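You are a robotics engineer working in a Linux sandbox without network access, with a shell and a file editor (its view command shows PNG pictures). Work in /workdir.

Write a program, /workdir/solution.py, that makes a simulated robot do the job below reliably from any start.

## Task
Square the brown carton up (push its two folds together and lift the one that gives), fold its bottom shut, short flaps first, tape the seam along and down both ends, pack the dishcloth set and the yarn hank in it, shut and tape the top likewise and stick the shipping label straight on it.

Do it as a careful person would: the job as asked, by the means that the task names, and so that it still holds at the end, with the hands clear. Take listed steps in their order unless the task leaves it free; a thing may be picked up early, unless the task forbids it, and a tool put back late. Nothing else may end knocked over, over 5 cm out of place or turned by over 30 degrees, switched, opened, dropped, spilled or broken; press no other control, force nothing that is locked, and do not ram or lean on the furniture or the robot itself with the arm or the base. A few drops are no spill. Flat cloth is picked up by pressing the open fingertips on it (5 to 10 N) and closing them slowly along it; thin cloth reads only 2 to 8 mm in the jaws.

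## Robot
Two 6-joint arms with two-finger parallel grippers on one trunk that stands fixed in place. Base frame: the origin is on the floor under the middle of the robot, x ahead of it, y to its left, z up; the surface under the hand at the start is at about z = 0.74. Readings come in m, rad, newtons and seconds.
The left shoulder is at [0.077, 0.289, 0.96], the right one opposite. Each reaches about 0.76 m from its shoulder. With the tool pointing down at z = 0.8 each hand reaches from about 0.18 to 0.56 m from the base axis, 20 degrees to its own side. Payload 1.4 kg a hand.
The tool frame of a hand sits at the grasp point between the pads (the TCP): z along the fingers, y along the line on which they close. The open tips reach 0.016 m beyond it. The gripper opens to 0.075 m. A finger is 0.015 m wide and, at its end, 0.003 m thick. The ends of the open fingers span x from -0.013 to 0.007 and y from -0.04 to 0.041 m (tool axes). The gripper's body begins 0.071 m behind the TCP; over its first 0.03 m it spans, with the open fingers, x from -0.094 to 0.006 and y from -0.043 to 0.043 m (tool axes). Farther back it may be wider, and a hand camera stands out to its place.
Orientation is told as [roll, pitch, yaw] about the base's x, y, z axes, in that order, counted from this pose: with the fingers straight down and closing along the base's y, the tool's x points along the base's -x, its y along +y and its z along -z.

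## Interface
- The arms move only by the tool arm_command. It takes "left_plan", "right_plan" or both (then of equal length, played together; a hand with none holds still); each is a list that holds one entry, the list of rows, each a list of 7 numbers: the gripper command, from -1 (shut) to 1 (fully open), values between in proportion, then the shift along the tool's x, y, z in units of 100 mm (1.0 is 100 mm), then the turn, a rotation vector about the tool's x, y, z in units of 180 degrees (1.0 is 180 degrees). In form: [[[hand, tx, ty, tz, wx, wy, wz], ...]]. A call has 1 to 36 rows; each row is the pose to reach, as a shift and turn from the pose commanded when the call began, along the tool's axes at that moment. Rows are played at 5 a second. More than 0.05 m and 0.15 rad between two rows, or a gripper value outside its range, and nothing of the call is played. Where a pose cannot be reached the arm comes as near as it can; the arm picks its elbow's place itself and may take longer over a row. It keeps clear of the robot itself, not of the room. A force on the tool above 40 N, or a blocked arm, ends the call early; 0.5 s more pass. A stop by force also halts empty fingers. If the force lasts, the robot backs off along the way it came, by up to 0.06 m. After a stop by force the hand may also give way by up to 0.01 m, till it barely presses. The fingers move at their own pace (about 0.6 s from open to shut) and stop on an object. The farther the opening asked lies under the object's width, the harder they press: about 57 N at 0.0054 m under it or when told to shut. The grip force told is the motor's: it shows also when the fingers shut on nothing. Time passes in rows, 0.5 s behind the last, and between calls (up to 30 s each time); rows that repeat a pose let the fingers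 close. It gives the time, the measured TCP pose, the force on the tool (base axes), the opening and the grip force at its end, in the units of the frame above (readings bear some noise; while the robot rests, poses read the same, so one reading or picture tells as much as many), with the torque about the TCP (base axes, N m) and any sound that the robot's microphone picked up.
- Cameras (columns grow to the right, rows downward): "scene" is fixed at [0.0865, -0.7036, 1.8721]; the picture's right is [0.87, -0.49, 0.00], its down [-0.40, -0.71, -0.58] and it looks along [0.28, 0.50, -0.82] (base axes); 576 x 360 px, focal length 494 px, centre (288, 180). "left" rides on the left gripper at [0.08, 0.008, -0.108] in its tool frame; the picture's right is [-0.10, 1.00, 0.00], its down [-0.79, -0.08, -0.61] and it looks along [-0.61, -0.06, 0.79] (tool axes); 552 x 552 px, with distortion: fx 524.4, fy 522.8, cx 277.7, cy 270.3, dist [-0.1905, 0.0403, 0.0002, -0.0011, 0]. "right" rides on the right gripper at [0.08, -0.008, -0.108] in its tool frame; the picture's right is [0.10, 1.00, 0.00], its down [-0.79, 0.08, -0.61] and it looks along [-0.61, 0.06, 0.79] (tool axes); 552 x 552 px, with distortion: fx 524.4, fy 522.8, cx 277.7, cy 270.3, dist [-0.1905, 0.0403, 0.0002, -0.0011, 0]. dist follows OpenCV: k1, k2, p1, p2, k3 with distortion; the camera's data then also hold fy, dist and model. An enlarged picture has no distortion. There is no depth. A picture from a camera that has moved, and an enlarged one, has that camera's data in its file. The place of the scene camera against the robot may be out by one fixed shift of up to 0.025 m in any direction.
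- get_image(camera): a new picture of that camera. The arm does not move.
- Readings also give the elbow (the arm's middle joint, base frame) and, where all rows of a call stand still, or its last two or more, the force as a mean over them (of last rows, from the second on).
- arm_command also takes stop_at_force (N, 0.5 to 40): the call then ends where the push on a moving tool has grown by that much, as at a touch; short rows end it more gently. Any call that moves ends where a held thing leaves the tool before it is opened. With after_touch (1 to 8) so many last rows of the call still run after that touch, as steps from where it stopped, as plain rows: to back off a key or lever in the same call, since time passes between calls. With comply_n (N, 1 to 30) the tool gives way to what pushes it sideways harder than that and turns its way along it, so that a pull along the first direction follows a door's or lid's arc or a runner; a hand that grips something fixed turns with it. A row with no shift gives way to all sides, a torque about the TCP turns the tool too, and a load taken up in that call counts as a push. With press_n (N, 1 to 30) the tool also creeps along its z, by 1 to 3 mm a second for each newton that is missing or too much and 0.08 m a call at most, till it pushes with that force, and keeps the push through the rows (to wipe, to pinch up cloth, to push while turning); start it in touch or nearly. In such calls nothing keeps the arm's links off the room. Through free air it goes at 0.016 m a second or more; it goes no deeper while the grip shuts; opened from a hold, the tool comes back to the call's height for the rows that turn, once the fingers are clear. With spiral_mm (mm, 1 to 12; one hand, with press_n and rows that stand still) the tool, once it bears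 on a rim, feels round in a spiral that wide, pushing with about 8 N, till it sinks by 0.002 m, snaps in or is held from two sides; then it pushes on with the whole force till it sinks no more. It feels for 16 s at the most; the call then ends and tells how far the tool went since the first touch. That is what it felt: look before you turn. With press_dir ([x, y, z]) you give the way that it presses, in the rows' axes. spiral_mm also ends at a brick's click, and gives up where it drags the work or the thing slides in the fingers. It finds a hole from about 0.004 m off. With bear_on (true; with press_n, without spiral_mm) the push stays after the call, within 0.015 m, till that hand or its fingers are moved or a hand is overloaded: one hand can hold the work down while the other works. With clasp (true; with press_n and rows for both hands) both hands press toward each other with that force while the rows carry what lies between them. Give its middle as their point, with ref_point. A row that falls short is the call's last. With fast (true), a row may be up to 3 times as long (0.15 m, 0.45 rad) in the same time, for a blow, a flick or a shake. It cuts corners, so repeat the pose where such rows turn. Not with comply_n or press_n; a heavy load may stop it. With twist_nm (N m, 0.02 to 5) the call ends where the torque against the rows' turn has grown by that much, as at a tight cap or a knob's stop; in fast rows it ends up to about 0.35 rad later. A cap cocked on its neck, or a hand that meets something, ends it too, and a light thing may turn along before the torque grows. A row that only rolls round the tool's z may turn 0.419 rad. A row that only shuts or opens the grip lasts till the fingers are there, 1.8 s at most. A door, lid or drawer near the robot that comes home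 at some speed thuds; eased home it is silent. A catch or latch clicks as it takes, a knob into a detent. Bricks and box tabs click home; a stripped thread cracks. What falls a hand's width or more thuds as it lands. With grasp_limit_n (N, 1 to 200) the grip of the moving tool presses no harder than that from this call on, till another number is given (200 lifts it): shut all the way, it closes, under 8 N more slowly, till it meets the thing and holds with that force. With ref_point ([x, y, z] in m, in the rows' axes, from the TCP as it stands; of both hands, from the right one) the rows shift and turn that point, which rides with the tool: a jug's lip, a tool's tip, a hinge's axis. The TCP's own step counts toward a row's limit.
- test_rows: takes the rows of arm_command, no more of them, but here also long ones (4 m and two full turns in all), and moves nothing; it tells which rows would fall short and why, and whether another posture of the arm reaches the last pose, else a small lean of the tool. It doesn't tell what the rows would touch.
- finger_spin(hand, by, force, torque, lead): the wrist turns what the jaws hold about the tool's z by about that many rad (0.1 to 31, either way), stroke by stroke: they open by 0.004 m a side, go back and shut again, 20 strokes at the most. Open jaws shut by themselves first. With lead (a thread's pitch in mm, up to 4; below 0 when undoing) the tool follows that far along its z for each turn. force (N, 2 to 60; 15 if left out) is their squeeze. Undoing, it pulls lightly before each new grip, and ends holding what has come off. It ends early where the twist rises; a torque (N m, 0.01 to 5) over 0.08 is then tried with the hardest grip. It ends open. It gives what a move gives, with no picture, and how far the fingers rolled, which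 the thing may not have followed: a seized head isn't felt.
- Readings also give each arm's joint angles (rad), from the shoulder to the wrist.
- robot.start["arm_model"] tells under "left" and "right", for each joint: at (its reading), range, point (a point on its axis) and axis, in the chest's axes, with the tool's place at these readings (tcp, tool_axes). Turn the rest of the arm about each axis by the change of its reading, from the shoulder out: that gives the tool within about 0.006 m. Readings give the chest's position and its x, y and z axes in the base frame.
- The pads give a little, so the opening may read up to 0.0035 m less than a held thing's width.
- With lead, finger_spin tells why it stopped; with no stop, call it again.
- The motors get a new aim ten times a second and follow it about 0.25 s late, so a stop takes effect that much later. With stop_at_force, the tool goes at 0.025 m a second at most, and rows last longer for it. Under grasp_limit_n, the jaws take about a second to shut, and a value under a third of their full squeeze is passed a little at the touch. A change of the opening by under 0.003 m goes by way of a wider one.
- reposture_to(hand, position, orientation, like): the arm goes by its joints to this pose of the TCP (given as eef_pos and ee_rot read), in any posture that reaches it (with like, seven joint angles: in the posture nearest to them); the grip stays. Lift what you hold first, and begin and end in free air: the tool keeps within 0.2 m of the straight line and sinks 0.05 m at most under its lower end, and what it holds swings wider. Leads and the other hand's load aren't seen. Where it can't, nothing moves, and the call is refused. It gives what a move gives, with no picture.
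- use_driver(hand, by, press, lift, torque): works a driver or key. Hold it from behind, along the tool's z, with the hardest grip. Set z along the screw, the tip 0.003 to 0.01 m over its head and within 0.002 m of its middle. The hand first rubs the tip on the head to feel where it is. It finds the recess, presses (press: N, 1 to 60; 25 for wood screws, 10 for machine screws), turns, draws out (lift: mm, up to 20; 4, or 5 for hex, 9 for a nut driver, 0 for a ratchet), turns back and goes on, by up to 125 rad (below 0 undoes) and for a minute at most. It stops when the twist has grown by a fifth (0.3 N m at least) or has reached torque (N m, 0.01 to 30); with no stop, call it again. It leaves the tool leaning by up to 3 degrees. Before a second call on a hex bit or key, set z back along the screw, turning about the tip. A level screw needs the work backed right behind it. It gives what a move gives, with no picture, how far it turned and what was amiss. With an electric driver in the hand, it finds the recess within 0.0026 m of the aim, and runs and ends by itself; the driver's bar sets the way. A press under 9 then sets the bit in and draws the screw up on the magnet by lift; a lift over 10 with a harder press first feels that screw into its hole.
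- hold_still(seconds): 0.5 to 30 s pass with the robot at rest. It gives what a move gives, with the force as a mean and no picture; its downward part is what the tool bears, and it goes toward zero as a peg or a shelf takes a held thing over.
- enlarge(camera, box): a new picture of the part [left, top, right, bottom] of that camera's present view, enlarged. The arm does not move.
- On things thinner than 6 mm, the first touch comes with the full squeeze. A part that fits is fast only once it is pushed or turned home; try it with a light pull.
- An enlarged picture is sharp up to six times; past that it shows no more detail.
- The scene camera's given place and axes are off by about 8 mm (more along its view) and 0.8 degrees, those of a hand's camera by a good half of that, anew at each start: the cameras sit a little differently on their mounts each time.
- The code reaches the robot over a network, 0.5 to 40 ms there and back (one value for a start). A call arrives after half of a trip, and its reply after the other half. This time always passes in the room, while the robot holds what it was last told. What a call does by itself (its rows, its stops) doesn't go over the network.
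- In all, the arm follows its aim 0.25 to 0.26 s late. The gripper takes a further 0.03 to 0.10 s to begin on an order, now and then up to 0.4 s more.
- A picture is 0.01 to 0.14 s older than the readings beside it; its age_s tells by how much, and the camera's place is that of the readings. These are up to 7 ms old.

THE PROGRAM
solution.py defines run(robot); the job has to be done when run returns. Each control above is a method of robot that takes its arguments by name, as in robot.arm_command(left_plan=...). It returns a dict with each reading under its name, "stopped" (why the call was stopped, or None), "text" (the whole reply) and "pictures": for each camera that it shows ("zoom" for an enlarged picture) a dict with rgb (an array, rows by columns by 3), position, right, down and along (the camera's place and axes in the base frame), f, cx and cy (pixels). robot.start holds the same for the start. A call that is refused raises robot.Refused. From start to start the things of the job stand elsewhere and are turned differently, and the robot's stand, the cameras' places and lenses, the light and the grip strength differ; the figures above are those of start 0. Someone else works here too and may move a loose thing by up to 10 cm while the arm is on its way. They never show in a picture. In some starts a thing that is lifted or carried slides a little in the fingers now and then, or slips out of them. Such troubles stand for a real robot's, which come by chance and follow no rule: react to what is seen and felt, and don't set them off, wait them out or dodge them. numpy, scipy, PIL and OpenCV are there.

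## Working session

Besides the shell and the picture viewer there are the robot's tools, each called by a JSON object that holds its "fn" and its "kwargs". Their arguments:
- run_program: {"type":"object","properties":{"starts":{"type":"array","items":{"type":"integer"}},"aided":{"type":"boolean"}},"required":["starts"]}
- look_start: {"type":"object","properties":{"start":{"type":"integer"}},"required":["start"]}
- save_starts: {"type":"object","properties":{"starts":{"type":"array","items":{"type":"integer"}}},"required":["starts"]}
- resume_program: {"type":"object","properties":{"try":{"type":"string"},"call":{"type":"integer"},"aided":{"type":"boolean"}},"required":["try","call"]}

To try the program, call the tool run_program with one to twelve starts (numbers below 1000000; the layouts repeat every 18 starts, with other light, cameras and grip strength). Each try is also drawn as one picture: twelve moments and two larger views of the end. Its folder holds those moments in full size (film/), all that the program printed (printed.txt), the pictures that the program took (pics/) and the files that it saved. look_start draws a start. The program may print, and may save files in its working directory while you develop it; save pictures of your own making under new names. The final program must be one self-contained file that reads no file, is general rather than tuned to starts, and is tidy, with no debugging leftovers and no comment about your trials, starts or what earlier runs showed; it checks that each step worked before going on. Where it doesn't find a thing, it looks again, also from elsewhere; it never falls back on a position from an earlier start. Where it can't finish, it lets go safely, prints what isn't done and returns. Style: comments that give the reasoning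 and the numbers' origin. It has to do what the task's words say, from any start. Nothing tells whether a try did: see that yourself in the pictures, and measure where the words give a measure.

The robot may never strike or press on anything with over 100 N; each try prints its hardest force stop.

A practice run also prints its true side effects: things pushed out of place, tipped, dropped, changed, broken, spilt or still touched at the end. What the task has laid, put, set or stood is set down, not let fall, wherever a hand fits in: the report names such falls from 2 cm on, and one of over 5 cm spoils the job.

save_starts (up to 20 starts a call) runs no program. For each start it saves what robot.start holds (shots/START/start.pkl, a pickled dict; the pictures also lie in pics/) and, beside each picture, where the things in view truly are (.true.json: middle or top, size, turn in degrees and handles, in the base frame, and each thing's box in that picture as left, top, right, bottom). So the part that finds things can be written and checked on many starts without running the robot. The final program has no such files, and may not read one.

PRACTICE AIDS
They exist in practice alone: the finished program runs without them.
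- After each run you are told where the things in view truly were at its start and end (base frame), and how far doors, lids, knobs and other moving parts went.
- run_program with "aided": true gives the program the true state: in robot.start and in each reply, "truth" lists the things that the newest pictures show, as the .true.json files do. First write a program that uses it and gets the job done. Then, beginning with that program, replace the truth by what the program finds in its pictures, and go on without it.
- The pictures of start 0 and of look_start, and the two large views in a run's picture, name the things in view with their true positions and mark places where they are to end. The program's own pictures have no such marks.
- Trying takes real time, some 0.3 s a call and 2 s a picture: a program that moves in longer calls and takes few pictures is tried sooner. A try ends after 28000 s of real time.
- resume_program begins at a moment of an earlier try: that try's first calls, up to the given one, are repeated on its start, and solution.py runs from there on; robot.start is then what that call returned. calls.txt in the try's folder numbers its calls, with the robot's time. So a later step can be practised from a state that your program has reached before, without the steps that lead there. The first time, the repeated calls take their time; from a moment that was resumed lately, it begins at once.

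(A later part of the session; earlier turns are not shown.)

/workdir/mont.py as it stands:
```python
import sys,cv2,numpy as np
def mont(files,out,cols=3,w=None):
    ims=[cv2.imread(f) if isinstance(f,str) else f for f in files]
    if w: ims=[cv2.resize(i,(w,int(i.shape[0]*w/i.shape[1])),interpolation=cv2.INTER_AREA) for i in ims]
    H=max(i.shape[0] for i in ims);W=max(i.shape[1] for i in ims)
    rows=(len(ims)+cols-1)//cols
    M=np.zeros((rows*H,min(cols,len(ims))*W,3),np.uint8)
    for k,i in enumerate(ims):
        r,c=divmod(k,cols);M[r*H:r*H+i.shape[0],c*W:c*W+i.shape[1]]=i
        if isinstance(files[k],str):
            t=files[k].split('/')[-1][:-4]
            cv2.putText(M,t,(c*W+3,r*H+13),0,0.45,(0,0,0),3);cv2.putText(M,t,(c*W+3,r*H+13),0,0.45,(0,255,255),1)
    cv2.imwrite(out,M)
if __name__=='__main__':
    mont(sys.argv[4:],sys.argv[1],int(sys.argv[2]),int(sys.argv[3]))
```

{"fn": "run_program", "kwargs": {"starts": [70,86,87,88,89,90,91,92,93,94,95,96]}}

```text
start 70: the program ran to its end; ended at 1230 s after 543 calls; force stops 0; side effects: none; picture: runs/083_start70/film.png
truly, at the start (base frame, m): brown carton middle [0.321, 0.074, 0.742], turned -84.0 degrees; dishcloth set middle [0.284, 0.302, 0.765], turned 119.0 degrees; brown carton inside top [0.277, 0.069, 0.818], turned -84.0 degrees; yarn hank middle [0.512, 0.186, 0.766], turned 114.0 degrees; shipping label middle [0.522, -0.316, 0.815], turned -94.0 degrees; brown carton back bottom flap middle [0.248, -0.085, 0.751], turned to 0.0 degrees (shut 90.0, open 0.0); brown carton back wall middle [0.337, -0.076, 0.751], turned to 178.0 degrees (shut 90.0, open 0.0); brown carton front bottom flap middle [0.233, 0.064, 0.742], turned to 0.0 degrees (shut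 90.0, open 0.0); brown carton left bottom flap middle [0.233, 0.1, 0.748], turned to 0.0 degrees (shut 90.0, open 0.0); brown carton back top flap middle [0.425, -0.066, 0.751], turned to 0.0 degrees (shut 90.0, open 0.0); brown carton left wall middle [0.317, 0.108, 0.748], turned to 2.0 degrees (shut 90.0, open 0.0); brown carton left top flap middle [0.402, 0.117, 0.748], turned to 0.0 degrees (shut 90.0, open 0.0); brown carton front top flap middle [0.409, 0.083, 0.742], turned to 0.0 degrees (shut 90.0, open 0.0); pattern card middle [0.738, 0.36, 0.88], turned -90.0 degrees; label feeder middle [0.548, -0.318, 0.777], turned -94.0 degrees
truly, at the end (base frame, m): brown carton middle [0.497, -0.02, 0.792], turned -93.0 degrees; shipping label middle [0.4, -0.021, 0.845], turned -5.0 degrees; brown carton right top flap middle [0.416, -0.09, 0.839], turned to 89.9 degrees (shut 90.0, open 0.0); brown carton right wall middle [0.414, -0.128, 0.792], turned to 89.9 degrees (shut 90.0, open 0.0); brown carton back top flap middle [0.382, -0.014, 0.843], turned to 90.2 degrees (shut 90.0, open 0.0); brown carton front top flap middle [0.459, -0.018, 0.843], turned to 90.1 degrees (shut 90.0, open 0.0); brown carton right bottom flap middle [0.416, -0.09, 0.745], turned to 89.7 degrees (shut 90.0, open 0.0); brown carton back wall middle [0.343, -0.012, 0.792], turned to 90.1 degrees (shut 90.0, open 0.0); brown carton left top flap middle [0.424, 0.057, 0.839], turned to 89.9 degrees (shut 90.0, open 0.0); label feeder middle [0.548, -0.318, 0.777], turned -94.0 degrees; brown carton left wall middle [0.426, 0.095, 0.792], turned to 89.9 degrees (shut 90.0, open 0.0); red tape gun middle [0.341, -0.44, 0.769], turned -80.0 degrees; carton leaflet middle [0.75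, -0.097, 0.873], turned -96.0 degrees
truly, parts that move: brown carton back bottom flap turns from 90 (shut) to 0 (open) degrees: 0 at the start, 0 to 90.3 on the way, 90 at the end; brown carton back wall turns from 90 (shut) to 0 (open) degrees: 178 at the start, 45 to 178 on the way, 90.1 at the end; brown carton front bottom flap turns from 90 (shut) to 0 (open) degrees: 0 at the start, 0 to 90.3 on the way, 90 at the end; brown carton left bottom flap turns from 90 (shut) to 0 (open) degrees: 0 at the start, 0 to 115.2 on the way, 89.7 at the end; brown carton back top flap turns from 90 (shut) to 0 (open) degrees: 0 at the start, -2.8 to 90.3 on the way, 90.2 at the end; brown carton left wall turns from 90 (shut) to 0 (open) degrees: 2 at the start, 2 to 135 on the way, 89.9 at the end; brown carton left top flap turns from 90 (shut) to 0 (open) degrees: 0 at the start, -3 to 116.9 on the way, 89.9 at the end; brown carton front top flap turns from 90 (shut) to 0 (open) degrees: 0 at the start, -3.2 to 90.3 on the way, 90.1 at the end
Setback: the carton does not look as it should

start 86: the program ran to its end; ended at 1287 s after 578 calls; force stops 0; side effects: none; picture: runs/083_start86/film.png
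truly, at the start (base frame, m): brown carton middle [0.31, 0.038, 0.742], turned -66.0 degrees; dishcloth set middle [0.256, 0.36, 0.765], turned -56.0 degrees; brown carton inside top [0.269, 0.02, 0.818], turned -66.0 degrees; yarn hank middle [0.504, 0.258, 0.766], turned 77.0 degrees; shipping label middle [0.449, -0.315, 0.815], turned -110.0 degrees; brown carton back wall middle [0.371, -0.099, 0.751], turned to 178.0 degrees (shut 90.0, open 0.0); brown carton back bottom flap middle [0.29, -0.135, 0.751], turned to 0.0 degrees (shut 90.0, open 0.0); brown carton right wall middle [0.385, -0.132, 0.744], turned to 2.0 degrees (shut 90.0, open 0.0); brown carton right bottom flap middle [0.307, -0.166, 0.744], turned to -0.0 degrees (shut 90.0, open 0.0); brown carton back top flap middle [0.452, -0.063, 0.751], turned to 0.0 degrees (shut 90.0, open 0.0); brown carton left top flap middle [0.373, 0.104, 0.748], turned to 0.0 degrees (shut 90.0, open 0.0); brown carton front bottom flap middle [0.229, 0.002, 0.742], turned to 0.0 degrees (shut 90.0, open 0.0); brown carton left wall middle [0.296, 0.07, 0.748], turned to 2.0 degrees (shut 90.0, open 0.0); brown carton left bottom flap middle [0.218, 0.035, 0.748], turned to 0.0 degrees (shut 90.0, open 0.0); brown carton front top flap middle [0.391, 0.074, 0.742], turned to 0.0 degrees (shut 90.0, open 0.0); label feeder middle [0.473, -0.324, 0.777], turned -110.0 degrees
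truly, at the end (base frame, m): brown carton middle [0.483, -0.057, 0.792], turned -119.0 degrees; dishcloth set middle [0.381, -0.002, 0.772], turned -120.0 degrees; shipping label middle [0.389, -0.013, 0.845], turned -27.0 degrees; brown carton left top flap middle [0.452, 0.045, 0.839], turned to 89.8 degrees (shut 90.0, open 0.0); brown carton back top flap middle [0.382, 0.0, 0.843], turned to 90.1 degrees (shut 90.0, open 0.0); brown carton right top flap middle [0.38, -0.084, 0.839], turned to 89.8 degrees (shut 90.0, open 0.0); brown carton back wall middle [0.349, 0.018, 0.792], turned to 90.1 degrees (shut 90.0, open 0.0); brown carton left wall middle [0.47, 0.078, 0.792], turned to 89.9 degrees (shut 90.0, open 0.0); brown carton front top flap middle [0.45, -0.038, 0.843], turned to 90.1 degrees (shut 90.0, open 0.0); brown carton right wall middle [0.361, -0.117, 0.792], turned to 89.9 degrees (shut 90.0, open 0.0); red tape gun middle [0.288, -0.362, 0.769], turned -75.0 degrees; label feeder middle [0.473, -0.324, 0.777], turned -110.0 degrees
truly, parts that move: brown carton back wall turns from 90 (shut) to 0 (open) degrees: 178 at the start, 45 to 178 on the way, 90.1 at the end; brown carton back bottom flap turns from 90 (shut) to 0 (open) degrees: 0 at the start, 0 to 90.3 on the way, 90 at the end; brown carton right wall turns from 90 (shut) to 0 (open) degrees: 2 at the start, 2 to 135 on the way, 89.9 at the end; brown carton right bottom flap turns from 90 (shut) to 0 (open) degrees: -0 at the start, -0 to 110.9 on the way, 89.7 at the end; brown carton back top flap turns from 90 (shut) to 0 (open) degrees: 0 at the start, -1.8 to 90.3 on the way, 90.1 at the end; brown carton left top flap turns from 90 (shut) to 0 (open) degrees: 0 at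 the start, 0 to 118.3 on the way, 89.8 at the end; brown carton front bottom flap turns from 90 (shut) to 0 (open) degrees: 0 at the start, -1 to 90.3 on the way, 90 at the end; brown carton left wall turns from 90 (shut) to 0 (open) degrees: 2 at the start, 2 to 135 on the way, 89.9 at the end

start 87: the program ran to its end; ended at 1265 s after 572 calls; force stops 0; side effects: none; picture: runs/083_start87/film.png
truly, at the start (base frame, m): brown carton middle [0.454, 0.128, 0.742], turned -72.0 degrees; dishcloth set middle [0.473, 0.404, 0.765], turned 110.0 degrees; brown carton inside top [0.412, 0.114, 0.818], turned -72.0 degrees; yarn hank middle [0.633, 0.409, 0.766], turned -98.0 degrees; shipping label middle [0.706, -0.264, 0.815], turned -108.0 degrees; brown carton back bottom flap middle [0.417, -0.042, 0.751], turned to 0.0 degrees (shut 90.0, open 0.0); brown carton front bottom flap middle [0.37, 0.1, 0.742], turned to 0.0 degrees (shut 90.0, open 0.0); brown carton left bottom flap middle [0.363, 0.135, 0.748], turned to 0.0 degrees (shut 90.0, open 0.0); brown carton right bottom flap middle [0.432, -0.074, 0.744], turned to -0.0 degrees (shut 90.0, open 0.0); brown carton back wall middle [0.501, -0.014, 0.751], turned to 178.0 degrees (shut 90.0, open 0.0); brown carton left wall middle [0.443, 0.161, 0.748], turned to 2.0 degrees (shut 90.0, open 0.0); brown carton right wall middle [0.512, -0.048, 0.744], turned to 2.0 degrees (shut 90.0, open 0.0); brown carton back top flap middle [0.586, 0.014, 0.751], turned to 0.0 degrees (shut 90.0, open 0.0); brown carton front top flap middle [0.539, 0.156, 0.742], turned to 0.0 degrees (shut 90.0, open 0.0); brown carton left top flap middle [0.524, 0.188, 0.748], turned to 0.0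 degrees (shut 90.0, open 0.0); brown carton right top flap middle [0.593, -0.021, 0.744], turned to -0.0 degrees (shut 90.0, open 0.0)
truly, at the end (base frame, m): brown carton middle [0.489, -0.05, 0.792], turned -119.0 degrees; dishcloth set middle [0.383, -0.002, 0.772], turned 61.0 degrees; shipping label middle [0.397, 0.001, 0.845], turned -28.0 degrees; brown carton left top flap middle [0.457, 0.051, 0.839], turned to 89.8 degrees (shut 90.0, open 0.0); brown carton back top flap middle [0.387, 0.005, 0.843], turned to 90.1 degrees (shut 90.0, open 0.0); brown carton right top flap middle [0.386, -0.078, 0.839], turned to 89.8 degrees (shut 90.0, open 0.0); brown carton back wall middle [0.354, 0.023, 0.792], turned to 90.2 degrees (shut 90.0, open 0.0); brown carton left wall middle [0.475, 0.085, 0.792], turned to 89.8 degrees (shut 90.0, open 0.0); brown carton front top flap middle [0.455, -0.032, 0.843], turned to 90.1 degrees (shut 90.0, open 0.0); brown carton right wall middle [0.367, -0.111, 0.792], turned to 89.8 degrees (shut 90.0, open 0.0); red tape gun middle [0.474, -0.352, 0.769], turned -63.0 degrees
truly, parts that move: brown carton back bottom flap turns from 90 (shut) to 0 (open) degrees: 0 at the start, 0 to 90.3 on the way, 90 at the end; brown carton front bottom flap turns from 90 (shut) to 0 (open) degrees: 0 at the start, 0 to 90.3 on the way, 90 at the end; brown carton left bottom flap turns from 90 (shut) to 0 (open) degrees: 0 at the start, 0 to 115 on the way, 89.7 at the end; brown carton right bottom flap turns from 90 (shut) to 0 (open) degrees: -0 at the start, -0 to 110.1 on the way, 89.7 at the end; brown carton back wall turns from 90 (shut) to 0 (open) degrees: 178 at the start, 45 to 178 on the way, 90.2 at the end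; brown carton left wall turns from 90 (shut) to 0 (open) degrees: 2 at the start, 2 to 135 on the way, 89.8 at the end; brown carton right wall turns from 90 (shut) to 0 (open) degrees: 2 at the start, 2 to 135 on the way, 89.8 at the end; brown carton back top flap turns from 90 (shut) to 0 (open) degrees: 0 at the start, -2.2 to 90.3 on the way, 90.1 at the end
Setback: stopped in row 11 (right hand): the held thing left the tool; the commanded pose is now the measured one
Setback: stopped in row 5 (left hand): the held thing left the tool; the commanded pose is now the measured one

start 88: the program ran to its end; ended at 1189 s after 518 calls; force stops 0; side effects: none; picture: runs/083_start88/film.png
truly, at the start (base frame, m): brown carton middle [0.321, 0.073, 0.742], turned -84.0 degrees; dishcloth set middle [0.284, 0.302, 0.765], turned 119.0 degrees; brown carton inside top [0.277, 0.069, 0.818], turned -84.0 degrees; yarn hank middle [0.512, 0.186, 0.766], turned 114.0 degrees; shipping label middle [0.522, -0.317, 0.815], turned -94.0 degrees; brown carton back bottom flap middle [0.248, -0.085, 0.751], turned to 0.0 degrees (shut 90.0, open 0.0); brown carton left wall middle [0.317, 0.108, 0.748], turned to 2.0 degrees (shut 90.0, open 0.0); brown carton right bottom flap middle [0.256, -0.119, 0.744], turned to -0.0 degrees (shut 90.0, open 0.0); brown carton back wall middle [0.337, -0.076, 0.751], turned to 178.0 degrees (shut 90.0, open 0.0); brown carton left top flap middle [0.402, 0.117, 0.748], turned to 0.0 degrees (shut 90.0, open 0.0); brown carton right wall middle [0.34, -0.111, 0.744], turned to 2.0 degrees (shut 90.0, open 0.0); brown carton left bottom flap middle [0.233, 0.099, 0.748], turned to 0.0 degrees (shut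 90.0, open 0.0); brown carton front top flap middle [0.409, 0.083, 0.742], turned to 0.0 degrees (shut 90.0, open 0.0); brown carton front bottom flap middle [0.233, 0.064, 0.742], turned to 0.0 degrees (shut 90.0, open 0.0); brown carton back top flap middle [0.425, -0.066, 0.751], turned to 0.0 degrees (shut 90.0, open 0.0); label feeder middle [0.548, -0.318, 0.777], turned -94.0 degrees
truly, at the end (base frame, m): brown carton middle [0.497, -0.022, 0.792], turned -94.0 degrees; shipping label middle [0.401, -0.018, 0.845], turned -4.0 degrees; brown carton left top flap middle [0.425, 0.057, 0.839], turned to 89.9 degrees (shut 90.0, open 0.0); brown carton back top flap middle [0.382, -0.014, 0.843], turned to 90.2 degrees (shut 90.0, open 0.0); brown carton left wall middle [0.428, 0.095, 0.792], turned to 89.8 degrees (shut 90.0, open 0.0); brown carton front top flap middle [0.459, -0.019, 0.843], turned to 90.1 degrees (shut 90.0, open 0.0); red tape gun middle [0.344, -0.438, 0.769], turned -81.0 degrees; brown carton back wall middle [0.344, -0.012, 0.792], turned to 90.2 degrees (shut 90.0, open 0.0); brown carton right top flap middle [0.416, -0.09, 0.839], turned to 89.9 degrees (shut 90.0, open 0.0); brown carton right wall middle [0.413, -0.128, 0.792], turned to 89.8 degrees (shut 90.0, open 0.0)
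truly, parts that move: brown carton back bottom flap turns from 90 (shut) to 0 (open) degrees: 0 at the start, 0 to 90.3 on the way, 90 at the end; brown carton left wall turns from 90 (shut) to 0 (open) degrees: 2 at the start, 2 to 135 on the way, 89.8 at the end; brown carton right bottom flap turns from 90 (shut) to 0 (open) degrees: -0 at the start, -0 to 111.1 on the way, 89.7 at the end; brown carton back wall turns from 90 (shut) to 0 (open) degrees: 178 at the start, 45 to 178 on the way, 90.2 at the end; brown carton left top flap turns from 90 (shut) to 0 (open) degrees: 0 at the start, -5 to 116.4 on the way, 89.9 at the end; brown carton right wall turns from 90 (shut) to 0 (open) degrees: 2 at the start, 2 to 135 on the way, 89.8 at the end; brown carton left bottom flap turns from 90 (shut) to 0 (open) degrees: 0 at the start, 0 to 116.4 on the way, 89.7 at the end; brown carton front top flap turns from 90 (shut) to 0 (open) degrees: 0 at the start, -4.3 to 90.3 on the way, 90.1 at the end

start 89: the program ran to its end; ended at 1234 s after 541 calls; force stops 0; side effects: none; picture: runs/083_start89/film.png
truly, at the start (base frame, m): brown carton middle [0.478, 0.118, 0.742], turned -83.0 degrees; dishcloth set middle [0.352, 0.443, 0.765], turned 96.0 degrees; brown carton inside top [0.433, 0.113, 0.818], turned -83.0 degrees; yarn hank middle [0.535, 0.359, 0.766], turned -34.0 degrees; shipping label middle [0.527, -0.208, 0.815], turned -121.0 degrees; brown carton back bottom flap middle [0.407, -0.041, 0.751], turned to 0.0 degrees (shut 90.0, open 0.0); brown carton right bottom flap middle [0.415, -0.076, 0.744], turned to -0.0 degrees (shut 90.0, open 0.0); brown carton front bottom flap middle [0.389, 0.108, 0.742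], turned to 0.0 degrees (shut 90.0, open 0.0); brown carton left bottom flap middle [0.389, 0.143, 0.748], turned to 0.0 degrees (shut 90.0, open 0.0); brown carton back wall middle [0.495, -0.031, 0.751], turned to 178.0 degrees (shut 90.0, open 0.0); brown carton left wall middle [0.474, 0.153, 0.748], turned to 2.0 degrees (shut 90.0, open 0.0); brown carton left top flap middle [0.558, 0.163, 0.748], turned to 0.0 degrees (shut 90.0, open 0.0); brown carton back top flap middle [0.583, -0.021, 0.751], turned to 0.0 degrees (shut 90.0, open 0.0); red tape gun middle [0.354, -0.331, 0.769], turned -77.0 degrees; label feeder middle [0.55, -0.222, 0.777], turned -121.0 degrees; brown carton front top flap middle [0.566, 0.128, 0.742], turned to 0.0 degrees (shut 90.0, open 0.0)
truly, at the end (base frame, m): brown carton middle [0.497, 0.086, 0.792], turned -114.0 degrees; dishcloth set middle [0.389, 0.131, 0.772], turned -114.0 degrees; shipping label middle [0.405, 0.119, 0.845], turned -25.0 degrees; brown carton left top flap middle [0.457, 0.185, 0.839], turned to 89.9 degrees (shut 90.0, open 0.0); brown carton back top flap middle [0.391, 0.133, 0.843], turned to 90.2 degrees (shut 90.0, open 0.0); brown carton front top flap middle [0.462, 0.102, 0.843], turned to 90.1 degrees (shut 90.0, open 0.0); brown carton left wall middle [0.472, 0.22, 0.792], turned to 89.9 degrees (shut 90.0, open 0.0); brown carton back wall middle [0.357, 0.149, 0.792], turned to 90.1 degrees (shut 90.0, open 0.0); brown carton right top flap middle [0.397, 0.05, 0.839], turned to 89.9 degrees (shut 90.0, open 0.0); brown carton right wall middle [0.381, 0.016, 0.792], turned to 89.9 degrees (shut 90.0, open 0.0)
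truly, parts that move: brown carton back bottom flap turns from 90 (shut) to 0 (open) degrees: 0 at the start, 0 to 90.3 on the way, 90 at the end; brown carton right bottom flap turns from 90 (shut) to 0 (open) degrees: -0 at the start, -0 to 114.6 on the way, 89.7 at the end; brown carton front bottom flap turns from 90 (shut) to 0 (open) degrees: 0 at the start, -0.4 to 90.3 on the way, 90 at the end; brown carton left bottom flap turns from 90 (shut) to 0 (open) degrees: 0 at the start, 0 to 116 on the way, 89.7 at the end; brown carton back wall turns from 90 (shut) to 0 (open) degrees: 178 at the start, 45 to 178 on the way, 90.1 at the end; brown carton left wall turns from 90 (shut) to 0 (open) degrees: 2 at the start, 2 to 135 on the way, 89.9 at the end; brown carton left top flap turns from 90 (shut) to 0 (open) degrees: 0 at the start, -0.6 to 118.2 on the way, 89.9 at the end; brown carton back top flap turns from 90 (shut) to 0 (open) degrees: 0 at the start, -1.7 to 90.3 on the way, 90.2 at the end

start 90: the program ran to its end; ended at 1216 s after 536 calls; force stops 0; side effects: none; picture: runs/083_start90/film.png
truly, at the start (base frame, m): brown carton middle [0.488, -0.075, 0.742], turned -70.0 degrees; dishcloth set middle [0.402, 0.171, 0.765], turned -100.0 degrees; brown carton inside top [0.446, -0.09, 0.818], turned -70.0 degrees; yarn hank middle [0.6, 0.201, 0.766], turned -78.0 degrees; shipping label middle [0.603, -0.386, 0.815], turned -78.0 degrees; brown carton front bottom flap middle [0.404, -0.104, 0.742], turned to 0.0 degrees (shut 90.0, open 0.0); brown carton left bottom flap middle [0.396, -0.07, 0.748], turned to 0.0 degrees (shut 90.0, open 0.0); brown carton back bottom flap middle [0.454, -0.246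, 0.751], turned to 0.0 degrees (shut 90.0, open 0.0); brown carton right bottom flap middle [0.47, -0.277, 0.744], turned to -0.0 degrees (shut 90.0, open 0.0); brown carton left wall middle [0.476, -0.042, 0.748], turned to 2.0 degrees (shut 90.0, open 0.0); brown carton back wall middle [0.538, -0.216, 0.751], turned to 178.0 degrees (shut 90.0, open 0.0); brown carton left top flap middle [0.556, -0.013, 0.748], turned to 0.0 degrees (shut 90.0, open 0.0); brown carton front top flap middle [0.571, -0.045, 0.742], turned to 0.0 degrees (shut 90.0, open 0.0); brown carton back top flap middle [0.622, -0.186, 0.751], turned to 0.0 degrees (shut 90.0, open 0.0); label feeder middle [0.629, -0.38, 0.777], turned -78.0 degrees; red tape gun middle [0.419, -0.508, 0.769], turned -74.0 degrees
truly, at the end (base frame, m): brown carton middle [0.497, -0.057, 0.792], turned -120.0 degrees; dishcloth set middle [0.387, -0.009, 0.772], turned 60.0 degrees; shipping label middle [0.41, -0.004, 0.845], turned -27.0 degrees; brown carton back top flap middle [0.397, 0.0, 0.843], turned to 90.1 degrees (shut 90.0, open 0.0); brown carton left top flap middle [0.467, 0.045, 0.839], turned to 89.8 degrees (shut 90.0, open 0.0); brown carton back wall middle [0.364, 0.019, 0.792], turned to 90.1 degrees (shut 90.0, open 0.0); brown carton front top flap middle [0.464, -0.038, 0.843], turned to 90.1 degrees (shut 90.0, open 0.0); brown carton left wall middle [0.486, 0.079, 0.792], turned to 89.9 degrees (shut 90.0, open 0.0); brown carton right top flap middle [0.394, -0.083, 0.839], turned to 89.8 degrees (shut 90.0, open 0.0); brown carton right wall middle [0.375, -0.116, 0.792], turned to 89.9 degrees (shut 90.0, open 0.0); red tape gun middle [0.418, -0.508, 0.769], turned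 -82.0 degrees
truly, parts that move: brown carton front bottom flap turns from 90 (shut) to 0 (open) degrees: 0 at the start, -1 to 90.3 on the way, 90 at the end; brown carton left bottom flap turns from 90 (shut) to 0 (open) degrees: 0 at the start, 0 to 114.4 on the way, 89.7 at the end; brown carton back bottom flap turns from 90 (shut) to 0 (open) degrees: 0 at the start, 0 to 90.3 on the way, 90 at the end; brown carton right bottom flap turns from 90 (shut) to 0 (open) degrees: -0 at the start, -0 to 111.4 on the way, 89.7 at the end; brown carton left wall turns from 90 (shut) to 0 (open) degrees: 2 at the start, 2 to 135 on the way, 89.9 at the end; brown carton back wall turns from 90 (shut) to 0 (open) degrees: 178 at the start, 45 to 178 on the way, 90.1 at the end; brown carton left top flap turns from 90 (shut) to 0 (open) degrees: 0 at the start, 0 to 114.6 on the way, 89.8 at the end; brown carton front top flap turns from 90 (shut) to 0 (open) degrees: 0 at the start, -2.2 to 90.3 on the way, 90.1 at the end

start 91: the program ran to its end; ended at 1148 s after 513 calls; force stops 0; side effects: none; picture: runs/083_start91/film.png
truly, at the start (base frame, m): brown carton middle [0.451, -0.059, 0.742], turned -63.0 degrees; dishcloth set middle [0.436, 0.224, 0.765], turned 95.0 degrees; brown carton inside top [0.411, -0.079, 0.818], turned -63.0 degrees; yarn hank middle [0.662, 0.212, 0.766], turned 168.0 degrees; shipping label middle [0.571, -0.477, 0.815], turned -57.0 degrees; brown carton left wall middle [0.434, -0.028, 0.748], turned to 2.0 degrees (shut 90.0, open 0.0); brown carton left bottom flap middle [0.359, -0.067, 0.748], turned to 0.0 degrees (shut 90.0, open 0.0); brown carton left top flap middle [0.51, 0.011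, 0.748], turned to 0.0 degrees (shut 90.0, open 0.0); brown carton front bottom flap middle [0.372, -0.1, 0.742], turned to 0.0 degrees (shut 90.0, open 0.0); brown carton front top flap middle [0.53, -0.018, 0.742], turned to 0.0 degrees (shut 90.0, open 0.0); brown carton back bottom flap middle [0.441, -0.233, 0.751], turned to 0.0 degrees (shut 90.0, open 0.0); brown carton back wall middle [0.52, -0.192, 0.751], turned to 178.0 degrees (shut 90.0, open 0.0); brown carton back top flap middle [0.598, -0.151, 0.751], turned to 0.0 degrees (shut 90.0, open 0.0); red tape gun middle [0.391, -0.496, 0.769], turned -82.0 degrees
truly, at the end (base frame, m): brown carton middle [0.503, -0.019, 0.792], turned -93.0 degrees; shipping label middle [0.406, -0.015, 0.845], turned -4.0 degrees; brown carton left top flap middle [0.43, 0.058, 0.839], turned to 89.9 degrees (shut 90.0, open 0.0); brown carton back top flap middle [0.387, -0.014, 0.843], turned to 90.2 degrees (shut 90.0, open 0.0); brown carton left wall middle [0.432, 0.096, 0.792], turned to 89.4 degrees (shut 90.0, open 0.0); brown carton front top flap middle [0.464, -0.017, 0.843], turned to 90.2 degrees (shut 90.0, open 0.0); brown carton back wall middle [0.349, -0.012, 0.792], turned to 90.6 degrees (shut 90.0, open 0.0); brown carton right top flap middle [0.421, -0.089, 0.839], turned to 89.9 degrees (shut 90.0, open 0.0); brown carton right wall middle [0.419, -0.127, 0.792], turned to 89.4 degrees (shut 90.0, open 0.0)
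truly, parts that move: brown carton left wall turns from 90 (shut) to 0 (open) degrees: 2 at the start, 2 to 135 on the way, 89.4 at the end; brown carton left bottom flap turns from 90 (shut) to 0 (open) degrees: 0 at the start, 0 to 118.7 on the way, 89.7 at the end; brown carton left top flap turns from 90 (shut) to 0 (open) degrees: 0 at the start, 0 to 118.1 on the way, 89.9 at the end; brown carton front bottom flap turns from 90 (shut) to 0 (open) degrees: 0 at the start, -1.7 to 90.3 on the way, 90 at the end; brown carton front top flap turns from 90 (shut) to 0 (open) degrees: 0 at the start, -5.4 to 90.3 on the way, 90.2 at the end; brown carton back bottom flap turns from 90 (shut) to 0 (open) degrees: 0 at the start, 0 to 90.3 on the way, 90 at the end; brown carton back wall turns from 90 (shut) to 0 (open) degrees: 178 at the start, 45 to 178 on the way, 90.6 at the end; brown carton back top flap turns from 90 (shut) to 0 (open) degrees: 0 at the start, -3.7 to 90.3 on the way, 90.2 at the end

start 92: the program ran to its end; ended at 1142 s after 546 calls; force stops 0; side effects: none; picture: runs/083_start92/film.png
truly, at the start (base frame, m): brown carton middle [0.295, 0.138, 0.742], turned -72.0 degrees; dishcloth set middle [0.302, 0.361, 0.765], turned -144.0 degrees; brown carton inside top [0.253, 0.124, 0.818], turned -72.0 degrees; yarn hank middle [0.493, 0.282, 0.766], turned -100.0 degrees; shipping label middle [0.472, -0.368, 0.815], turned -78.0 degrees; brown carton back bottom flap middle [0.257, -0.032, 0.751], turned to 0.0 degrees (shut 90.0, open 0.0); brown carton back wall middle [0.341, -0.005, 0.751], turned to 178.0 degrees (shut 90.0, open 0.0); brown carton left top flap middle [0.365, 0.197, 0.748],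 turned to 0.0 degrees (shut 90.0, open 0.0); brown carton left wall middle [0.284, 0.171, 0.748], turned to 2.0 degrees (shut 90.0, open 0.0); brown carton front top flap middle [0.38, 0.165, 0.742], turned to 0.0 degrees (shut 90.0, open 0.0); brown carton left bottom flap middle [0.204, 0.145, 0.748], turned to 0.0 degrees (shut 90.0, open 0.0); brown carton back top flap middle [0.426, 0.022, 0.751], turned to 0.0 degrees (shut 90.0, open 0.0); brown carton front bottom flap middle [0.211, 0.11, 0.742], turned to 0.0 degrees (shut 90.0, open 0.0); pattern card middle [0.688, 0.41, 0.88], turned -90.0 degrees
truly, at the end (base frame, m): brown carton middle [0.493, -0.02, 0.792], turned -95.0 degrees; shipping label middle [0.396, -0.02, 0.845], turned -4.0 degrees; brown carton left top flap middle [0.422, 0.059, 0.839], turned to 89.9 degrees (shut 90.0, open 0.0); brown carton right top flap middle [0.41, -0.088, 0.839], turned to 89.9 degrees (shut 90.0, open 0.0); brown carton left wall middle [0.425, 0.097, 0.792], turned to 89.9 degrees (shut 90.0, open 0.0); brown carton right wall middle [0.407, -0.126, 0.792], turned to 89.9 degrees (shut 90.0, open 0.0); label feeder middle [0.498, -0.362, 0.777], turned -78.0 degrees; brown carton back top flap middle [0.378, -0.011, 0.843], turned to 90.2 degrees (shut 90.0, open 0.0); red tape gun middle [0.269, -0.423, 0.769], turned -87.0 degrees; brown carton front top flap middle [0.455, -0.017, 0.843], turned to 90.1 degrees (shut 90.0, open 0.0); brown carton back wall middle [0.34, -0.008, 0.792], turned to 90.1 degrees (shut 90.0, open 0.0); pattern card middle [0.688, 0.41, 0.88], turned -90.0 degrees
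truly, parts that move: brown carton back bottom flap turns from 90 (shut) to 0 (open) degrees: 0 at the start, 0 to 90.3 on the way, 90 at the end; brown carton back wall turns from 90 (shut) to 0 (open) degrees: 178 at the start, 45 to 178 on the way, 90.1 at the end; brown carton left top flap turns from 90 (shut) to 0 (open) degrees: 0 at the start, 0 to 116.7 on the way, 89.9 at the end; brown carton left wall turns from 90 (shut) to 0 (open) degrees: 2 at the start, 2 to 135 on the way, 89.9 at the end; brown carton front top flap turns from 90 (shut) to 0 (open) degrees: 0 at the start, -4.5 to 90.3 on the way, 90.1 at the end; brown carton left bottom flap turns from 90 (shut) to 0 (open) degrees: 0 at the start, 0 to 116.6 on the way, 89.7 at the end; brown carton back top flap turns from 90 (shut) to 0 (open) degrees: 0 at the start, -1 to 90.3 on the way, 90.2 at the end; brown carton front bottom flap turns from 90 (shut) to 0 (open) degrees: 0 at the start, -0.3 to 90.3 on the way, 90 at the end
Setback: stopped in row 5 (left hand): the held thing left the tool; the commanded pose is now the measured one
Setback: stopped in row 1 (left hand): the held thing left the tool; the commanded pose is now the measured one
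Setback: stopped in row 11 (left hand): the held thing left the tool; the commanded pose is now the measured one
Setback: the gun has turned in the fingers

start 93: the program ran to its end; ended at 1203 s after 543 calls; force stops 0; side effects: none; picture: runs/083_start93/film.png
truly, at the start (base frame, m): brown carton middle [0.244, -0.016, 0.742], turned -86.0 degrees; dishcloth set middle [0.229, 0.252, 0.765], turned -49.0 degrees; brown carton inside top [0.2, -0.019, 0.818], turned -86.0 degrees; yarn hank middle [0.458, 0.224, 0.766], turned -104.0 degrees; shipping label middle [0.435, -0.453, 0.815], turned -80.0 degrees; brown carton right top flap middle [0.341, -0.195, 0.744], turned to -0.0 degrees (shut 90.0, open 0.0); brown carton right wall middle [0.256, -0.201, 0.744], turned to 2.0 degrees (shut 90.0, open 0.0); brown carton left top flap middle [0.327, 0.024, 0.748], turned to 0.0 degrees (shut 90.0, open 0.0); brown carton back top flap middle [0.342, -0.16, 0.751], turned to 0.0 degrees (shut 90.0, open 0.0); brown carton back wall middle [0.254, -0.166, 0.751], turned to 178.0 degrees (shut 90.0, open 0.0); brown carton left wall middle [0.242, 0.019, 0.748], turned to 2.0 degrees (shut 90.0, open 0.0); red tape gun middle [0.275, -0.448, 0.769], turned -79.0 degrees; brown carton front top flap middle [0.333, -0.011, 0.742], turned to 0.0 degrees (shut 90.0, open 0.0); label feeder middle [0.46, -0.448, 0.777], turned -80.0 degrees; brown carton back bottom flap middle [0.165, -0.171, 0.751], turned to 0.0 degrees (shut 90.0, open 0.0); brown carton left bottom flap middle [0.157, 0.014, 0.748], turned to 0.0 degrees (shut 90.0, open 0.0)
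truly, at the end (base frame, m): brown carton middle [0.508, -0.019, 0.792], turned -91.0 degrees; shipping label middle [0.413, -0.011, 0.845], turned -3.0 degrees; brown carton left top flap middle [0.433, 0.056, 0.839], turned to 89.9 degrees (shut 90.0, open 0.0); brown carton back top flap middle [0.393, -0.016, 0.843], turned to 90.2 degrees (shut 90.0, open 0.0); brown carton left wall middle [0.434, 0.095, 0.792], turned to 89.8 degrees (shut 90.0, open 0.0); brown carton front top flap middle [0.47, -0.018, 0.843], turned to 90.1 degrees (shut 90.0, open 0.0); brown carton right top flap middle [0.429, -0.091, 0.839], turned to 89.9 degrees (shut 90.0, open 0.0); brown carton back wall middle [0.354, -0.015, 0.792], turned to 90.2 degrees (shut 90.0, open 0.0); brown carton right wall middle [0.428, -0.129, 0.792], turned to 89.8 degrees (shut 90.0, open 0.0); label feeder middle [0.46, -0.448, 0.777], turned -80.0 degrees; red tape gun middle [0.287, -0.452, 0.769], turned -79.0 degrees
truly, parts that move: brown carton right top flap turns from 90 (shut) to 0 (open) degrees: -0 at the start, -0 to 108.5 on the way, 89.9 at the end; brown carton right wall turns from 90 (shut) to 0 (open) degrees: 2 at the start, 2 to 91.5 on the way, 89.8 at the end; brown carton left top flap turns from 90 (shut) to 0 (open) degrees: 0 at the start, 0 to 115.5 on the way, 89.9 at the end; brown carton back top flap turns from 90 (shut) to 0 (open) degrees: 0 at the start, -0.8 to 90.3 on the way, 90.2 at the end; brown carton back wall turns from 90 (shut) to 0 (open) degrees: 178 at the start, 45 to 178 on the way, 90.2 at the end; brown carton left wall turns from 90 (shut) to 0 (open) degrees: 2 at the start, 2 to 135 on the way, 89.8 at the end; brown carton front top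 flap turns from 90 (shut) to 0 (open) degrees: 0 at the start, -3.5 to 90.3 on the way, 90.1 at the end; brown carton back bottom flap turns from 90 (shut) to 0 (open) degrees: 0 at the start, 0 to 90.3 on the way, 90 at the end

start 94: the program ran to its end; ended at 1139 s after 497 calls; force stops 0; side effects: none; picture: runs/083_start94/film.png
truly, at the start (base frame, m): brown carton middle [0.463, 0.165, 0.742], turned -90.0 degrees; dishcloth set middle [0.412, 0.483, 0.765], turned -130.0 degrees; brown carton inside top [0.418, 0.165, 0.818], turned -90.0 degrees; yarn hank middle [0.565, 0.487, 0.766], turned -111.0 degrees; shipping label middle [0.588, -0.26, 0.815], turned -90.0 degrees; brown carton back bottom flap middle [0.374, 0.015, 0.751], turned to 0.0 degrees (shut 90.0, open 0.0); brown carton back wall middle [0.463, 0.015, 0.751], turned to 178.0 degrees (shut 90.0, open 0.0); brown carton front bottom flap middle [0.374, 0.165, 0.742], turned to 0.0 degrees (shut 90.0, open 0.0); brown carton left bottom flap middle [0.378, 0.2, 0.748], turned to 0.0 degrees (shut 90.0, open 0.0); brown carton left wall middle [0.463, 0.2, 0.748], turned to 2.0 degrees (shut 90.0, open 0.0); brown carton back top flap middle [0.552, 0.015, 0.751], turned to 0.0 degrees (shut 90.0, open 0.0); brown carton front top flap middle [0.552, 0.165, 0.742], turned to 0.0 degrees (shut 90.0, open 0.0); red tape gun middle [0.397, -0.284, 0.769], turned -80.0 degrees; brown carton left top flap middle [0.548, 0.2, 0.748], turned to 0.0 degrees (shut 90.0, open 0.0)
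truly, at the end (base frame, m): brown carton middle [0.528, 0.003, 0.792], turned -90.0 degrees; dishcloth set middle [0.409, -0.005, 0.772], turned 92.0 degrees; shipping label middle [0.431, -0.01, 0.846], turned -2.0 degrees; brown carton right top flap middle [0.45, -0.07, 0.839], turned to 89.8 degrees (shut 90.0, open 0.0); brown carton right wall middle [0.45, -0.108, 0.792], turned to 89.9 degrees (shut 90.0, open 0.0); brown carton back top flap middle [0.412, 0.004, 0.843], turned to 90.2 degrees (shut 90.0, open 0.0); brown carton front top flap middle [0.489, 0.003, 0.843], turned to 90.1 degrees (shut 90.0, open 0.0); brown carton back wall middle [0.374, 0.004, 0.792], turned to 90.1 degrees (shut 90.0, open 0.0); brown carton left top flap middle [0.451, 0.077, 0.839], turned to 89.8 degrees (shut 90.0, open 0.0); red tape gun middle [0.394, -0.287, 0.769], turned -81.0 degrees; label feeder middle [0.614, -0.26, 0.777], turned -90.0 degrees; brown carton left wall middle [0.451, 0.116, 0.792], turned to 89.9 degrees (shut 90.0, open 0.0)
truly, parts that move: brown carton back bottom flap turns from 90 (shut) to 0 (open) degrees: 0 at the start, 0 to 90.3 on the way, 90 at the end; brown carton back wall turns from 90 (shut) to 0 (open) degrees: 178 at the start, 45 to 178 on the way, 90.1 at the end; brown carton front bottom flap turns from 90 (shut) to 0 (open) degrees: 0 at the start, 0 to 90.3 on the way, 90 at the end; brown carton left bottom flap turns from 90 (shut) to 0 (open) degrees: 0 at the start, 0 to 114.7 on the way, 89.7 at the end; brown carton left wall turns from 90 (shut) to 0 (open) degrees: 2 at the start, 2 to 135 on the way, 89.9 at the end; brown carton back top flap turns from 90 (shut) to 0 (open) degrees: 0 at the start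, -2.4 to 90.3 on the way, 90.2 at the end; brown carton front top flap turns from 90 (shut) to 0 (open) degrees: 0 at the start, -3.5 to 90.2 on the way, 90.1 at the end; brown carton left top flap turns from 90 (shut) to 0 (open) degrees: 0 at the start, 0 to 115.9 on the way, 89.8 at the end

start 95: the program ran to its end; ended at 1354 s after 611 calls; force stops 0; side effects: none; picture: runs/083_start95/film.png
truly, at the start (base frame, m): brown carton middle [0.413, 0.165, 0.742], turned -90.0 degrees; dishcloth set middle [0.332, 0.506, 0.765], turned -108.0 degrees; brown carton inside top [0.368, 0.165, 0.818], turned -90.0 degrees; yarn hank middle [0.62, 0.214, 0.766], turned 124.0 degrees; shipping label middle [0.538, -0.26, 0.815], turned -90.0 degrees; brown carton back bottom flap middle [0.324, 0.015, 0.751], turned to 0.0 degrees (shut 90.0, open 0.0); brown carton right bottom flap middle [0.328, -0.02, 0.744], turned to -0.0 degrees (shut 90.0, open 0.0); brown carton left bottom flap middle [0.328, 0.2, 0.748], turned to 0.0 degrees (shut 90.0, open 0.0); brown carton left wall middle [0.413, 0.2, 0.748], turned to 2.0 degrees (shut 90.0, open 0.0); brown carton front bottom flap middle [0.324, 0.165, 0.742], turned to 0.0 degrees (shut 90.0, open 0.0); brown carton back wall middle [0.413, 0.015, 0.751], turned to 178.0 degrees (shut 90.0, open 0.0); brown carton right wall middle [0.413, -0.02, 0.744], turned to 2.0 degrees (shut 90.0, open 0.0); brown carton left top flap middle [0.498, 0.2, 0.748], turned to 0.0 degrees (shut 90.0, open 0.0); brown carton front top flap middle [0.502, 0.165, 0.742], turned to 0.0 degrees (shut 90.0, open 0.0); brown carton back top flap middle [0.502, 0.015, 0.751], turned to 0.0 degrees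 (shut 90.0, open 0.0); brown carton right top flap middle [0.498, -0.02, 0.744], turned to -0.0 degrees (shut 90.0, open 0.0)
truly, at the end (base frame, m): brown carton middle [0.503, -0.014, 0.792], turned -93.0 degrees; shipping label middle [0.408, -0.012, 0.845], turned -5.0 degrees; brown carton left top flap middle [0.43, 0.063, 0.839], turned to 89.8 degrees (shut 90.0, open 0.0); brown carton back top flap middle [0.388, -0.009, 0.843], turned to 90.1 degrees (shut 90.0, open 0.0); brown carton left wall middle [0.431, 0.101, 0.792], turned to 89.9 degrees (shut 90.0, open 0.0); brown carton front top flap middle [0.465, -0.012, 0.843], turned to 90.1 degrees (shut 90.0, open 0.0); brown carton back wall middle [0.349, -0.007, 0.792], turned to 90.1 degrees (shut 90.0, open 0.0); brown carton right top flap middle [0.423, -0.084, 0.839], turned to 89.8 degrees (shut 90.0, open 0.0); brown carton right wall middle [0.421, -0.122, 0.792], turned to 89.9 degrees (shut 90.0, open 0.0)
truly, parts that move: brown carton back bottom flap turns from 90 (shut) to 0 (open) degrees: 0 at the start, 0 to 90.3 on the way, 90 at the end; brown carton right bottom flap turns from 90 (shut) to 0 (open) degrees: -0 at the start, -0 to 112.2 on the way, 89.7 at the end; brown carton left bottom flap turns from 90 (shut) to 0 (open) degrees: 0 at the start, 0 to 116.2 on the way, 89.7 at the end; brown carton left wall turns from 90 (shut) to 0 (open) degrees: 2 at the start, 2 to 135 on the way, 89.9 at the end; brown carton front bottom flap turns from 90 (shut) to 0 (open) degrees: 0 at the start, -0.7 to 90.3 on the way, 90 at the end; brown carton back wall turns from 90 (shut) to 0 (open) degrees: 178 at the start, 45 to 178 on the way, 90.1 at the end; brown carton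 right wall turns from 90 (shut) to 0 (open) degrees: 2 at the start, 2 to 135 on the way, 89.9 at the end; brown carton left top flap turns from 90 (shut) to 0 (open) degrees: 0 at the start, 0 to 117.8 on the way, 89.8 at the end
Setback: the tape had a gap, and another strip has been laid
Setback: stopped in row 5 (left hand): the held thing left the tool; the commanded pose is now the measured one
Setback: stopped in row 1 (left hand): the held thing left the tool; the commanded pose is now the measured one

start 96: the program ran to its end; ended at 1109 s after 504 calls; force stops 0; side effects: none; picture: runs/083_start96/film.png
truly, at the start (base frame, m): brown carton middle [0.408, 0.019, 0.742], turned -84.0 degrees; dishcloth set middle [0.344, 0.26, 0.765], turned -115.0 degrees; brown carton inside top [0.364, 0.014, 0.818], turned -84.0 degrees; yarn hank middle [0.472, 0.362, 0.766], turned -97.0 degrees; shipping label middle [0.444, -0.37, 0.815], turned -82.0 degrees; brown carton front bottom flap middle [0.32, 0.01, 0.742], turned to 0.0 degrees (shut 90.0, open 0.0); brown carton back bottom flap middle [0.336, -0.139, 0.751], turned to 0.0 degrees (shut 90.0, open 0.0); brown carton left bottom flap middle [0.32, 0.045, 0.748], turned to 0.0 degrees (shut 90.0, open 0.0); brown carton left wall middle [0.405, 0.054, 0.748], turned to 2.0 degrees (shut 90.0, open 0.0); brown carton back wall middle [0.424, -0.13, 0.751], turned to 178.0 degrees (shut 90.0, open 0.0); brown carton left top flap middle [0.489, 0.063, 0.748], turned to 0.0 degrees (shut 90.0, open 0.0); brown carton front top flap middle [0.497, 0.028, 0.742], turned to 0.0 degrees (shut 90.0, open 0.0); brown carton back top flap middle [0.513, -0.121, 0.751], turned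 to 0.0 degrees (shut 90.0, open 0.0); label feeder middle [0.47, -0.367, 0.777], turned -82.0 degrees; red tape gun middle [0.29, -0.41, 0.769], turned -79.0 degrees
truly, at the end (base frame, m): brown carton middle [0.496, -0.02, 0.792], turned -93.0 degrees; dishcloth set middle [0.378, -0.018, 0.772], turned 86.0 degrees; shipping label middle [0.396, -0.018, 0.845], turned -3.0 degrees; brown carton right top flap middle [0.414, -0.089, 0.839], turned to 89.9 degrees (shut 90.0, open 0.0); brown carton right wall middle [0.412, -0.127, 0.792], turned to 89.9 degrees (shut 90.0, open 0.0); brown carton back top flap middle [0.38, -0.013, 0.843], turned to 90.2 degrees (shut 90.0, open 0.0); brown carton front top flap middle [0.457, -0.018, 0.843], turned to 90.1 degrees (shut 90.0, open 0.0); brown carton back wall middle [0.342, -0.011, 0.792], turned to 90.1 degrees (shut 90.0, open 0.0); brown carton left top flap middle [0.423, 0.058, 0.839], turned to 89.9 degrees (shut 90.0, open 0.0); brown carton left wall middle [0.426, 0.096, 0.792], turned to 89.9 degrees (shut 90.0, open 0.0); label feeder middle [0.47, -0.367, 0.777], turned -82.0 degrees; red tape gun middle [0.285, -0.416, 0.769], turned -79.0 degrees; carton leaflet middle [0.757, 0.001, 0.873], turned -94.0 degrees; pattern card middle [0.738, 0.41, 0.88], turned -90.0 degrees
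truly, parts that move: brown carton front bottom flap turns from 90 (shut) to 0 (open) degrees: 0 at the start, 0 to 90.3 on the way, 90 at the end; brown carton back bottom flap turns from 90 (shut) to 0 (open) degrees: 0 at the start, 0 to 90.3 on the way, 90 at the end; brown carton left bottom flap turns from 90 (shut) to 0 (open) degrees: 0 at the start, 0 to 116.6 on the way, 89.7 at the end; brown carton left wall turns from 90 (shut) to 0 (open) degrees: 2 at the start, 2 to 135 on the way, 89.9 at the end; brown carton back wall turns from 90 (shut) to 0 (open) degrees: 178 at the start, 45 to 178 on the way, 90.1 at the end; brown carton left top flap turns from 90 (shut) to 0 (open) degrees: 0 at the start, -1.5 to 117.6 on the way, 89.9 at the end; brown carton front top flap turns from 90 (shut) to 0 (open) degrees: 0 at the start, -3.1 to 90.3 on the way, 90.1 at the end; brown carton back top flap turns from 90 (shut) to 0 (open) degrees: 0 at the start, -1 to 90.3 on the way, 90.2 at the end
```

```bash
cd /workdir && cp -r src /tmp/src_083; grep -c DONE runs/083*/out.txt | tr '\n' ' '; echo; grep -B5 -A3 "SETBACK" runs/083_start70/out.txt | cut -c1-150; echo; grep -E "covered|seam|SETBACK|STEP (5|7|14|16) " runs/083_start95/out.txt | cut -c1-170; ls runs/083_start95 | grep -E "(tape|cover|gun).*jpg" | grep -v find | tr '\n' ' '; grep -n "def covered" -A32 src/8_tape.py | cut -c1-200
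```

```text
runs/083_start70/out.txt:1 runs/083_start86/out.txt:1 runs/083_start87/out.txt:1 runs/083_start88/out.txt:1 runs/083_start89/out.txt:1 runs/083_start90/out.txt:1 runs/083_start91/out.txt:1 runs/083_start92/out.txt:1 runs/083_start93/out.txt:1 runs/083_start94/out.txt:1 runs/083_start95/out.txt:1 runs/083_start96/out.txt:1 
[503] take label 0.0 (0.521, -0.318, -3.9) None
[507] confirm 0.98 seen 0.27
[508] skew (0.003, 0.001, 0.4) [6.766] (np.float32(1.0), np.float32(0.9401994)) None (0.42, -0.016, -3.6)
[514] == STEP 18 pressing the label on t 1176.1 cpu 88
[526] carton (0.421, -0.016, -2.8) noted [] iou 0.754 0.754 0.753 0.753 0.753 T wall - b[-,-,-,-] t[-,-,-,-]
[526] SETBACK press_label:2416>see_carton:1212 the carton does not look as it should T wall - b[-,-,-,-] t[-,-,-,-]
[530] WARN reach attempt:2251>press_label:2415>press_on:2173 left [ 0.65 -0.01  1.24  1.57  1.59 -0.9 ] -0.0325
[542] carton (0.421, -0.016, -3.3) noted [] iou 0.985 T wall - b[-,-,-,-] t[-,-,-,-]
[543] label (-0.005, -0.001, -0.8) 0.971 None T wall - b[-,-,-,-] t[-,-,-,-]

[229] == STEP 5 taping the bottom t 455.3 cpu 40
[255] seam 0.0 -0.007 0.3919
[280] == STEP 7 checking the bottom's tape t 578.3 cpu 51
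[323] seam 0 -0.007 0.0347
[346] SETBACK check_tape:2395 the tape had a gap, and another strip has been laid T wall - b[-,-,-,-] t[-,-,-,-]
[424] SETBACK pack:2403>pack:1512>take_item:1440 stopped in row 5 (left hand): the held thing left the tool; the commanded pose is now the measured one T wall - b[-,-,-,-
[443] SETBACK pack:2403>pack:1515>travel:574 stopped in row 1 (left hand): the held thing left the tool; the commanded pose is now the measured one T wall - b[-,-,-,-] t[
[510] == STEP 14 taping the top t 1110.8 cpu 100
[536] seam -0.001 0.0 0.4176
[561] == STEP 16 checking the top's tape t 1229.8 cpu 109
dbg_255_gun.jpg dbg_296_tape.jpg dbg_298_tape.jpg dbg_323_gun.jpg dbg_365_tape.jpg dbg_367_tape.jpg dbg_536_gun.jpg dbg_576_tape.jpg dbg_578_tape.jpg 184:    def covered(self, top, hand):
185-        """Whether a hand's camera sees tape down its end wall and all along its
186-        half of the seam, from one place or else from a second."""
187-        side, span = SIDE[hand], np.linspace(0, 0.02, 20)
188-        stretches = [((side * END,), -0.015 - span)] + [
189-            (side * (0.021 * count + span), (0,)) for count in range(5)]
190-        for place in ((0.02, 0.15, 0.05, 25, 15), (0.01, 0.15, 0.075, 15, 10)):
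191-            self.arms.travel(hand, top @ from_end(hand, *place, camera=-1), WIDE)
192-            view = self.bench.look(hand)
193-            dbg('tape', hand, np.array([self._tape_edges(view, top, *s) for s in stretches])); snap('tape', view, (top, [corners((-.046, .046), *s) for s in stretches]))  # dev
194-            # Bare board gives up to 0.02, tape in deep shade 0.05.
195-            stretches = [s for s in stretches if self._tape_edges(view, top, *s) < 0.03]
196-            if not stretches:
197-                return True
198-        return False
199-
200-
201-def label_hold(spin, lean=62):
202-    """One finger over and one under the edge that stands out of the feeder."""
203-    return tool_at(-LABEL_LONG + 0.001, 0, 0.002, lean=lean, spin=spin)
204-
205-
206-def label_way(spin):
207-    return [at(x, 0, LABEL_HIGH + z) @ label_hold(spin)
208-            for x, z in ((-0.035, 0.06), (-0.03, 0), (0, 0))]
209-
210-
211-LABEL_SHEET = corners((-LABEL_LONG, LABEL_LONG), (-LABEL_BROAD, LABEL_BROAD), (0,))
212-# For either way round that the hand may hold the label, the carton's turn at
213-# which the wrist can lay it lengthwise.
214-LABELLING_YAW = {-90: 0, 90: -27}
215-
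216-
```

```bash
cd /workdir && grep -E "^\[(29.|36.|57.)\] tape" runs/083_start95/out.txt | cut -c1-120; grep -E "^\[2[5-7].\] (roll|heard|.*snap)" runs/083_start95/out.txt | cut -c1-140; rm -f v/a.png; R=runs/083_start95; python3 mont.py v/a.png 3 560 $R/dbg_296_tape.jpg $R/dbg_298_tape.jpg $R/dbg_365_tape.jpg $(ls $R/dbg_29*carton.jpg | tail -1) runs/083_start70/dbg_526_carton.jpg runs/083_start70/dbg_542_carton.jpg
```

```text
[296] tape left [0.431 0.379 0.011 0.24  0.607 0.62 ]
[298] tape left [0.005]
[365] tape left [0.43  0.564 0.571 0.581 0.589 0.635]
[367] tape right [0.329 0.618 0.645 0.664 0.682 0.669]
[576] tape left [0.534 0.558 0.567 0.578 0.592 0.635]
[578] tape right [0.258 0.604 0.63  0.654 0.673 0.645]
[257] roll (-0.058, 0, 6, 0) [ 0.003 -0.13  -0.059] [ 0.868 -7.429 -3.3  ] [-0.005  0.069  0.006]
[258] roll (0.017, 0, 0, 0) [ 0.002 -0.099  0.012] [ 2.243 -1.702 -3.   ] [-0.005  0.068  0.007]
[259] roll (0.012, 0, 2, -7) [ 0.006 -0.025  0.012] [-0.085 -0.559  2.1  ] [-0.005  0.068  0.007]
[264] !! attempt:2251>tape:2387>lay:2029>roll:2012>_run:426>_run:415 heard snap, rip
[264] roll (0.012, 54, 0, -7) [0.003 0.071 0.017] [-2.486 -2.696  3.4  ] [0.058 0.025 0.005]
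[265] roll (-0.02, 54, -2, 0) [-0.002  0.117 -0.02 ] [ 0.64  -0.026 -2.8  ] [0.058 0.024 0.005]
[266] roll (-0.058, 47, -8, -1) [ 0.005  0.119 -0.056] [ 1.943  8.501 -3.2  ] [0.058 0.024 0.005]
[267] !! attempt:2251>tape:2387>lay:2036>roll:2012>_run:415 heard snap
[267] roll (-0.058, 30, -6, 0) [ 0.008  0.122 -0.05 ] [ 0.924  6.511 -4.7  ] [0.057 0.024 0.005]
[268] roll (-0.055, 38, 0, 0) [ 0.002  0.147 -0.057] [-1.913 -1.281 -5.   ] [0.057 0.024 0.005]
```

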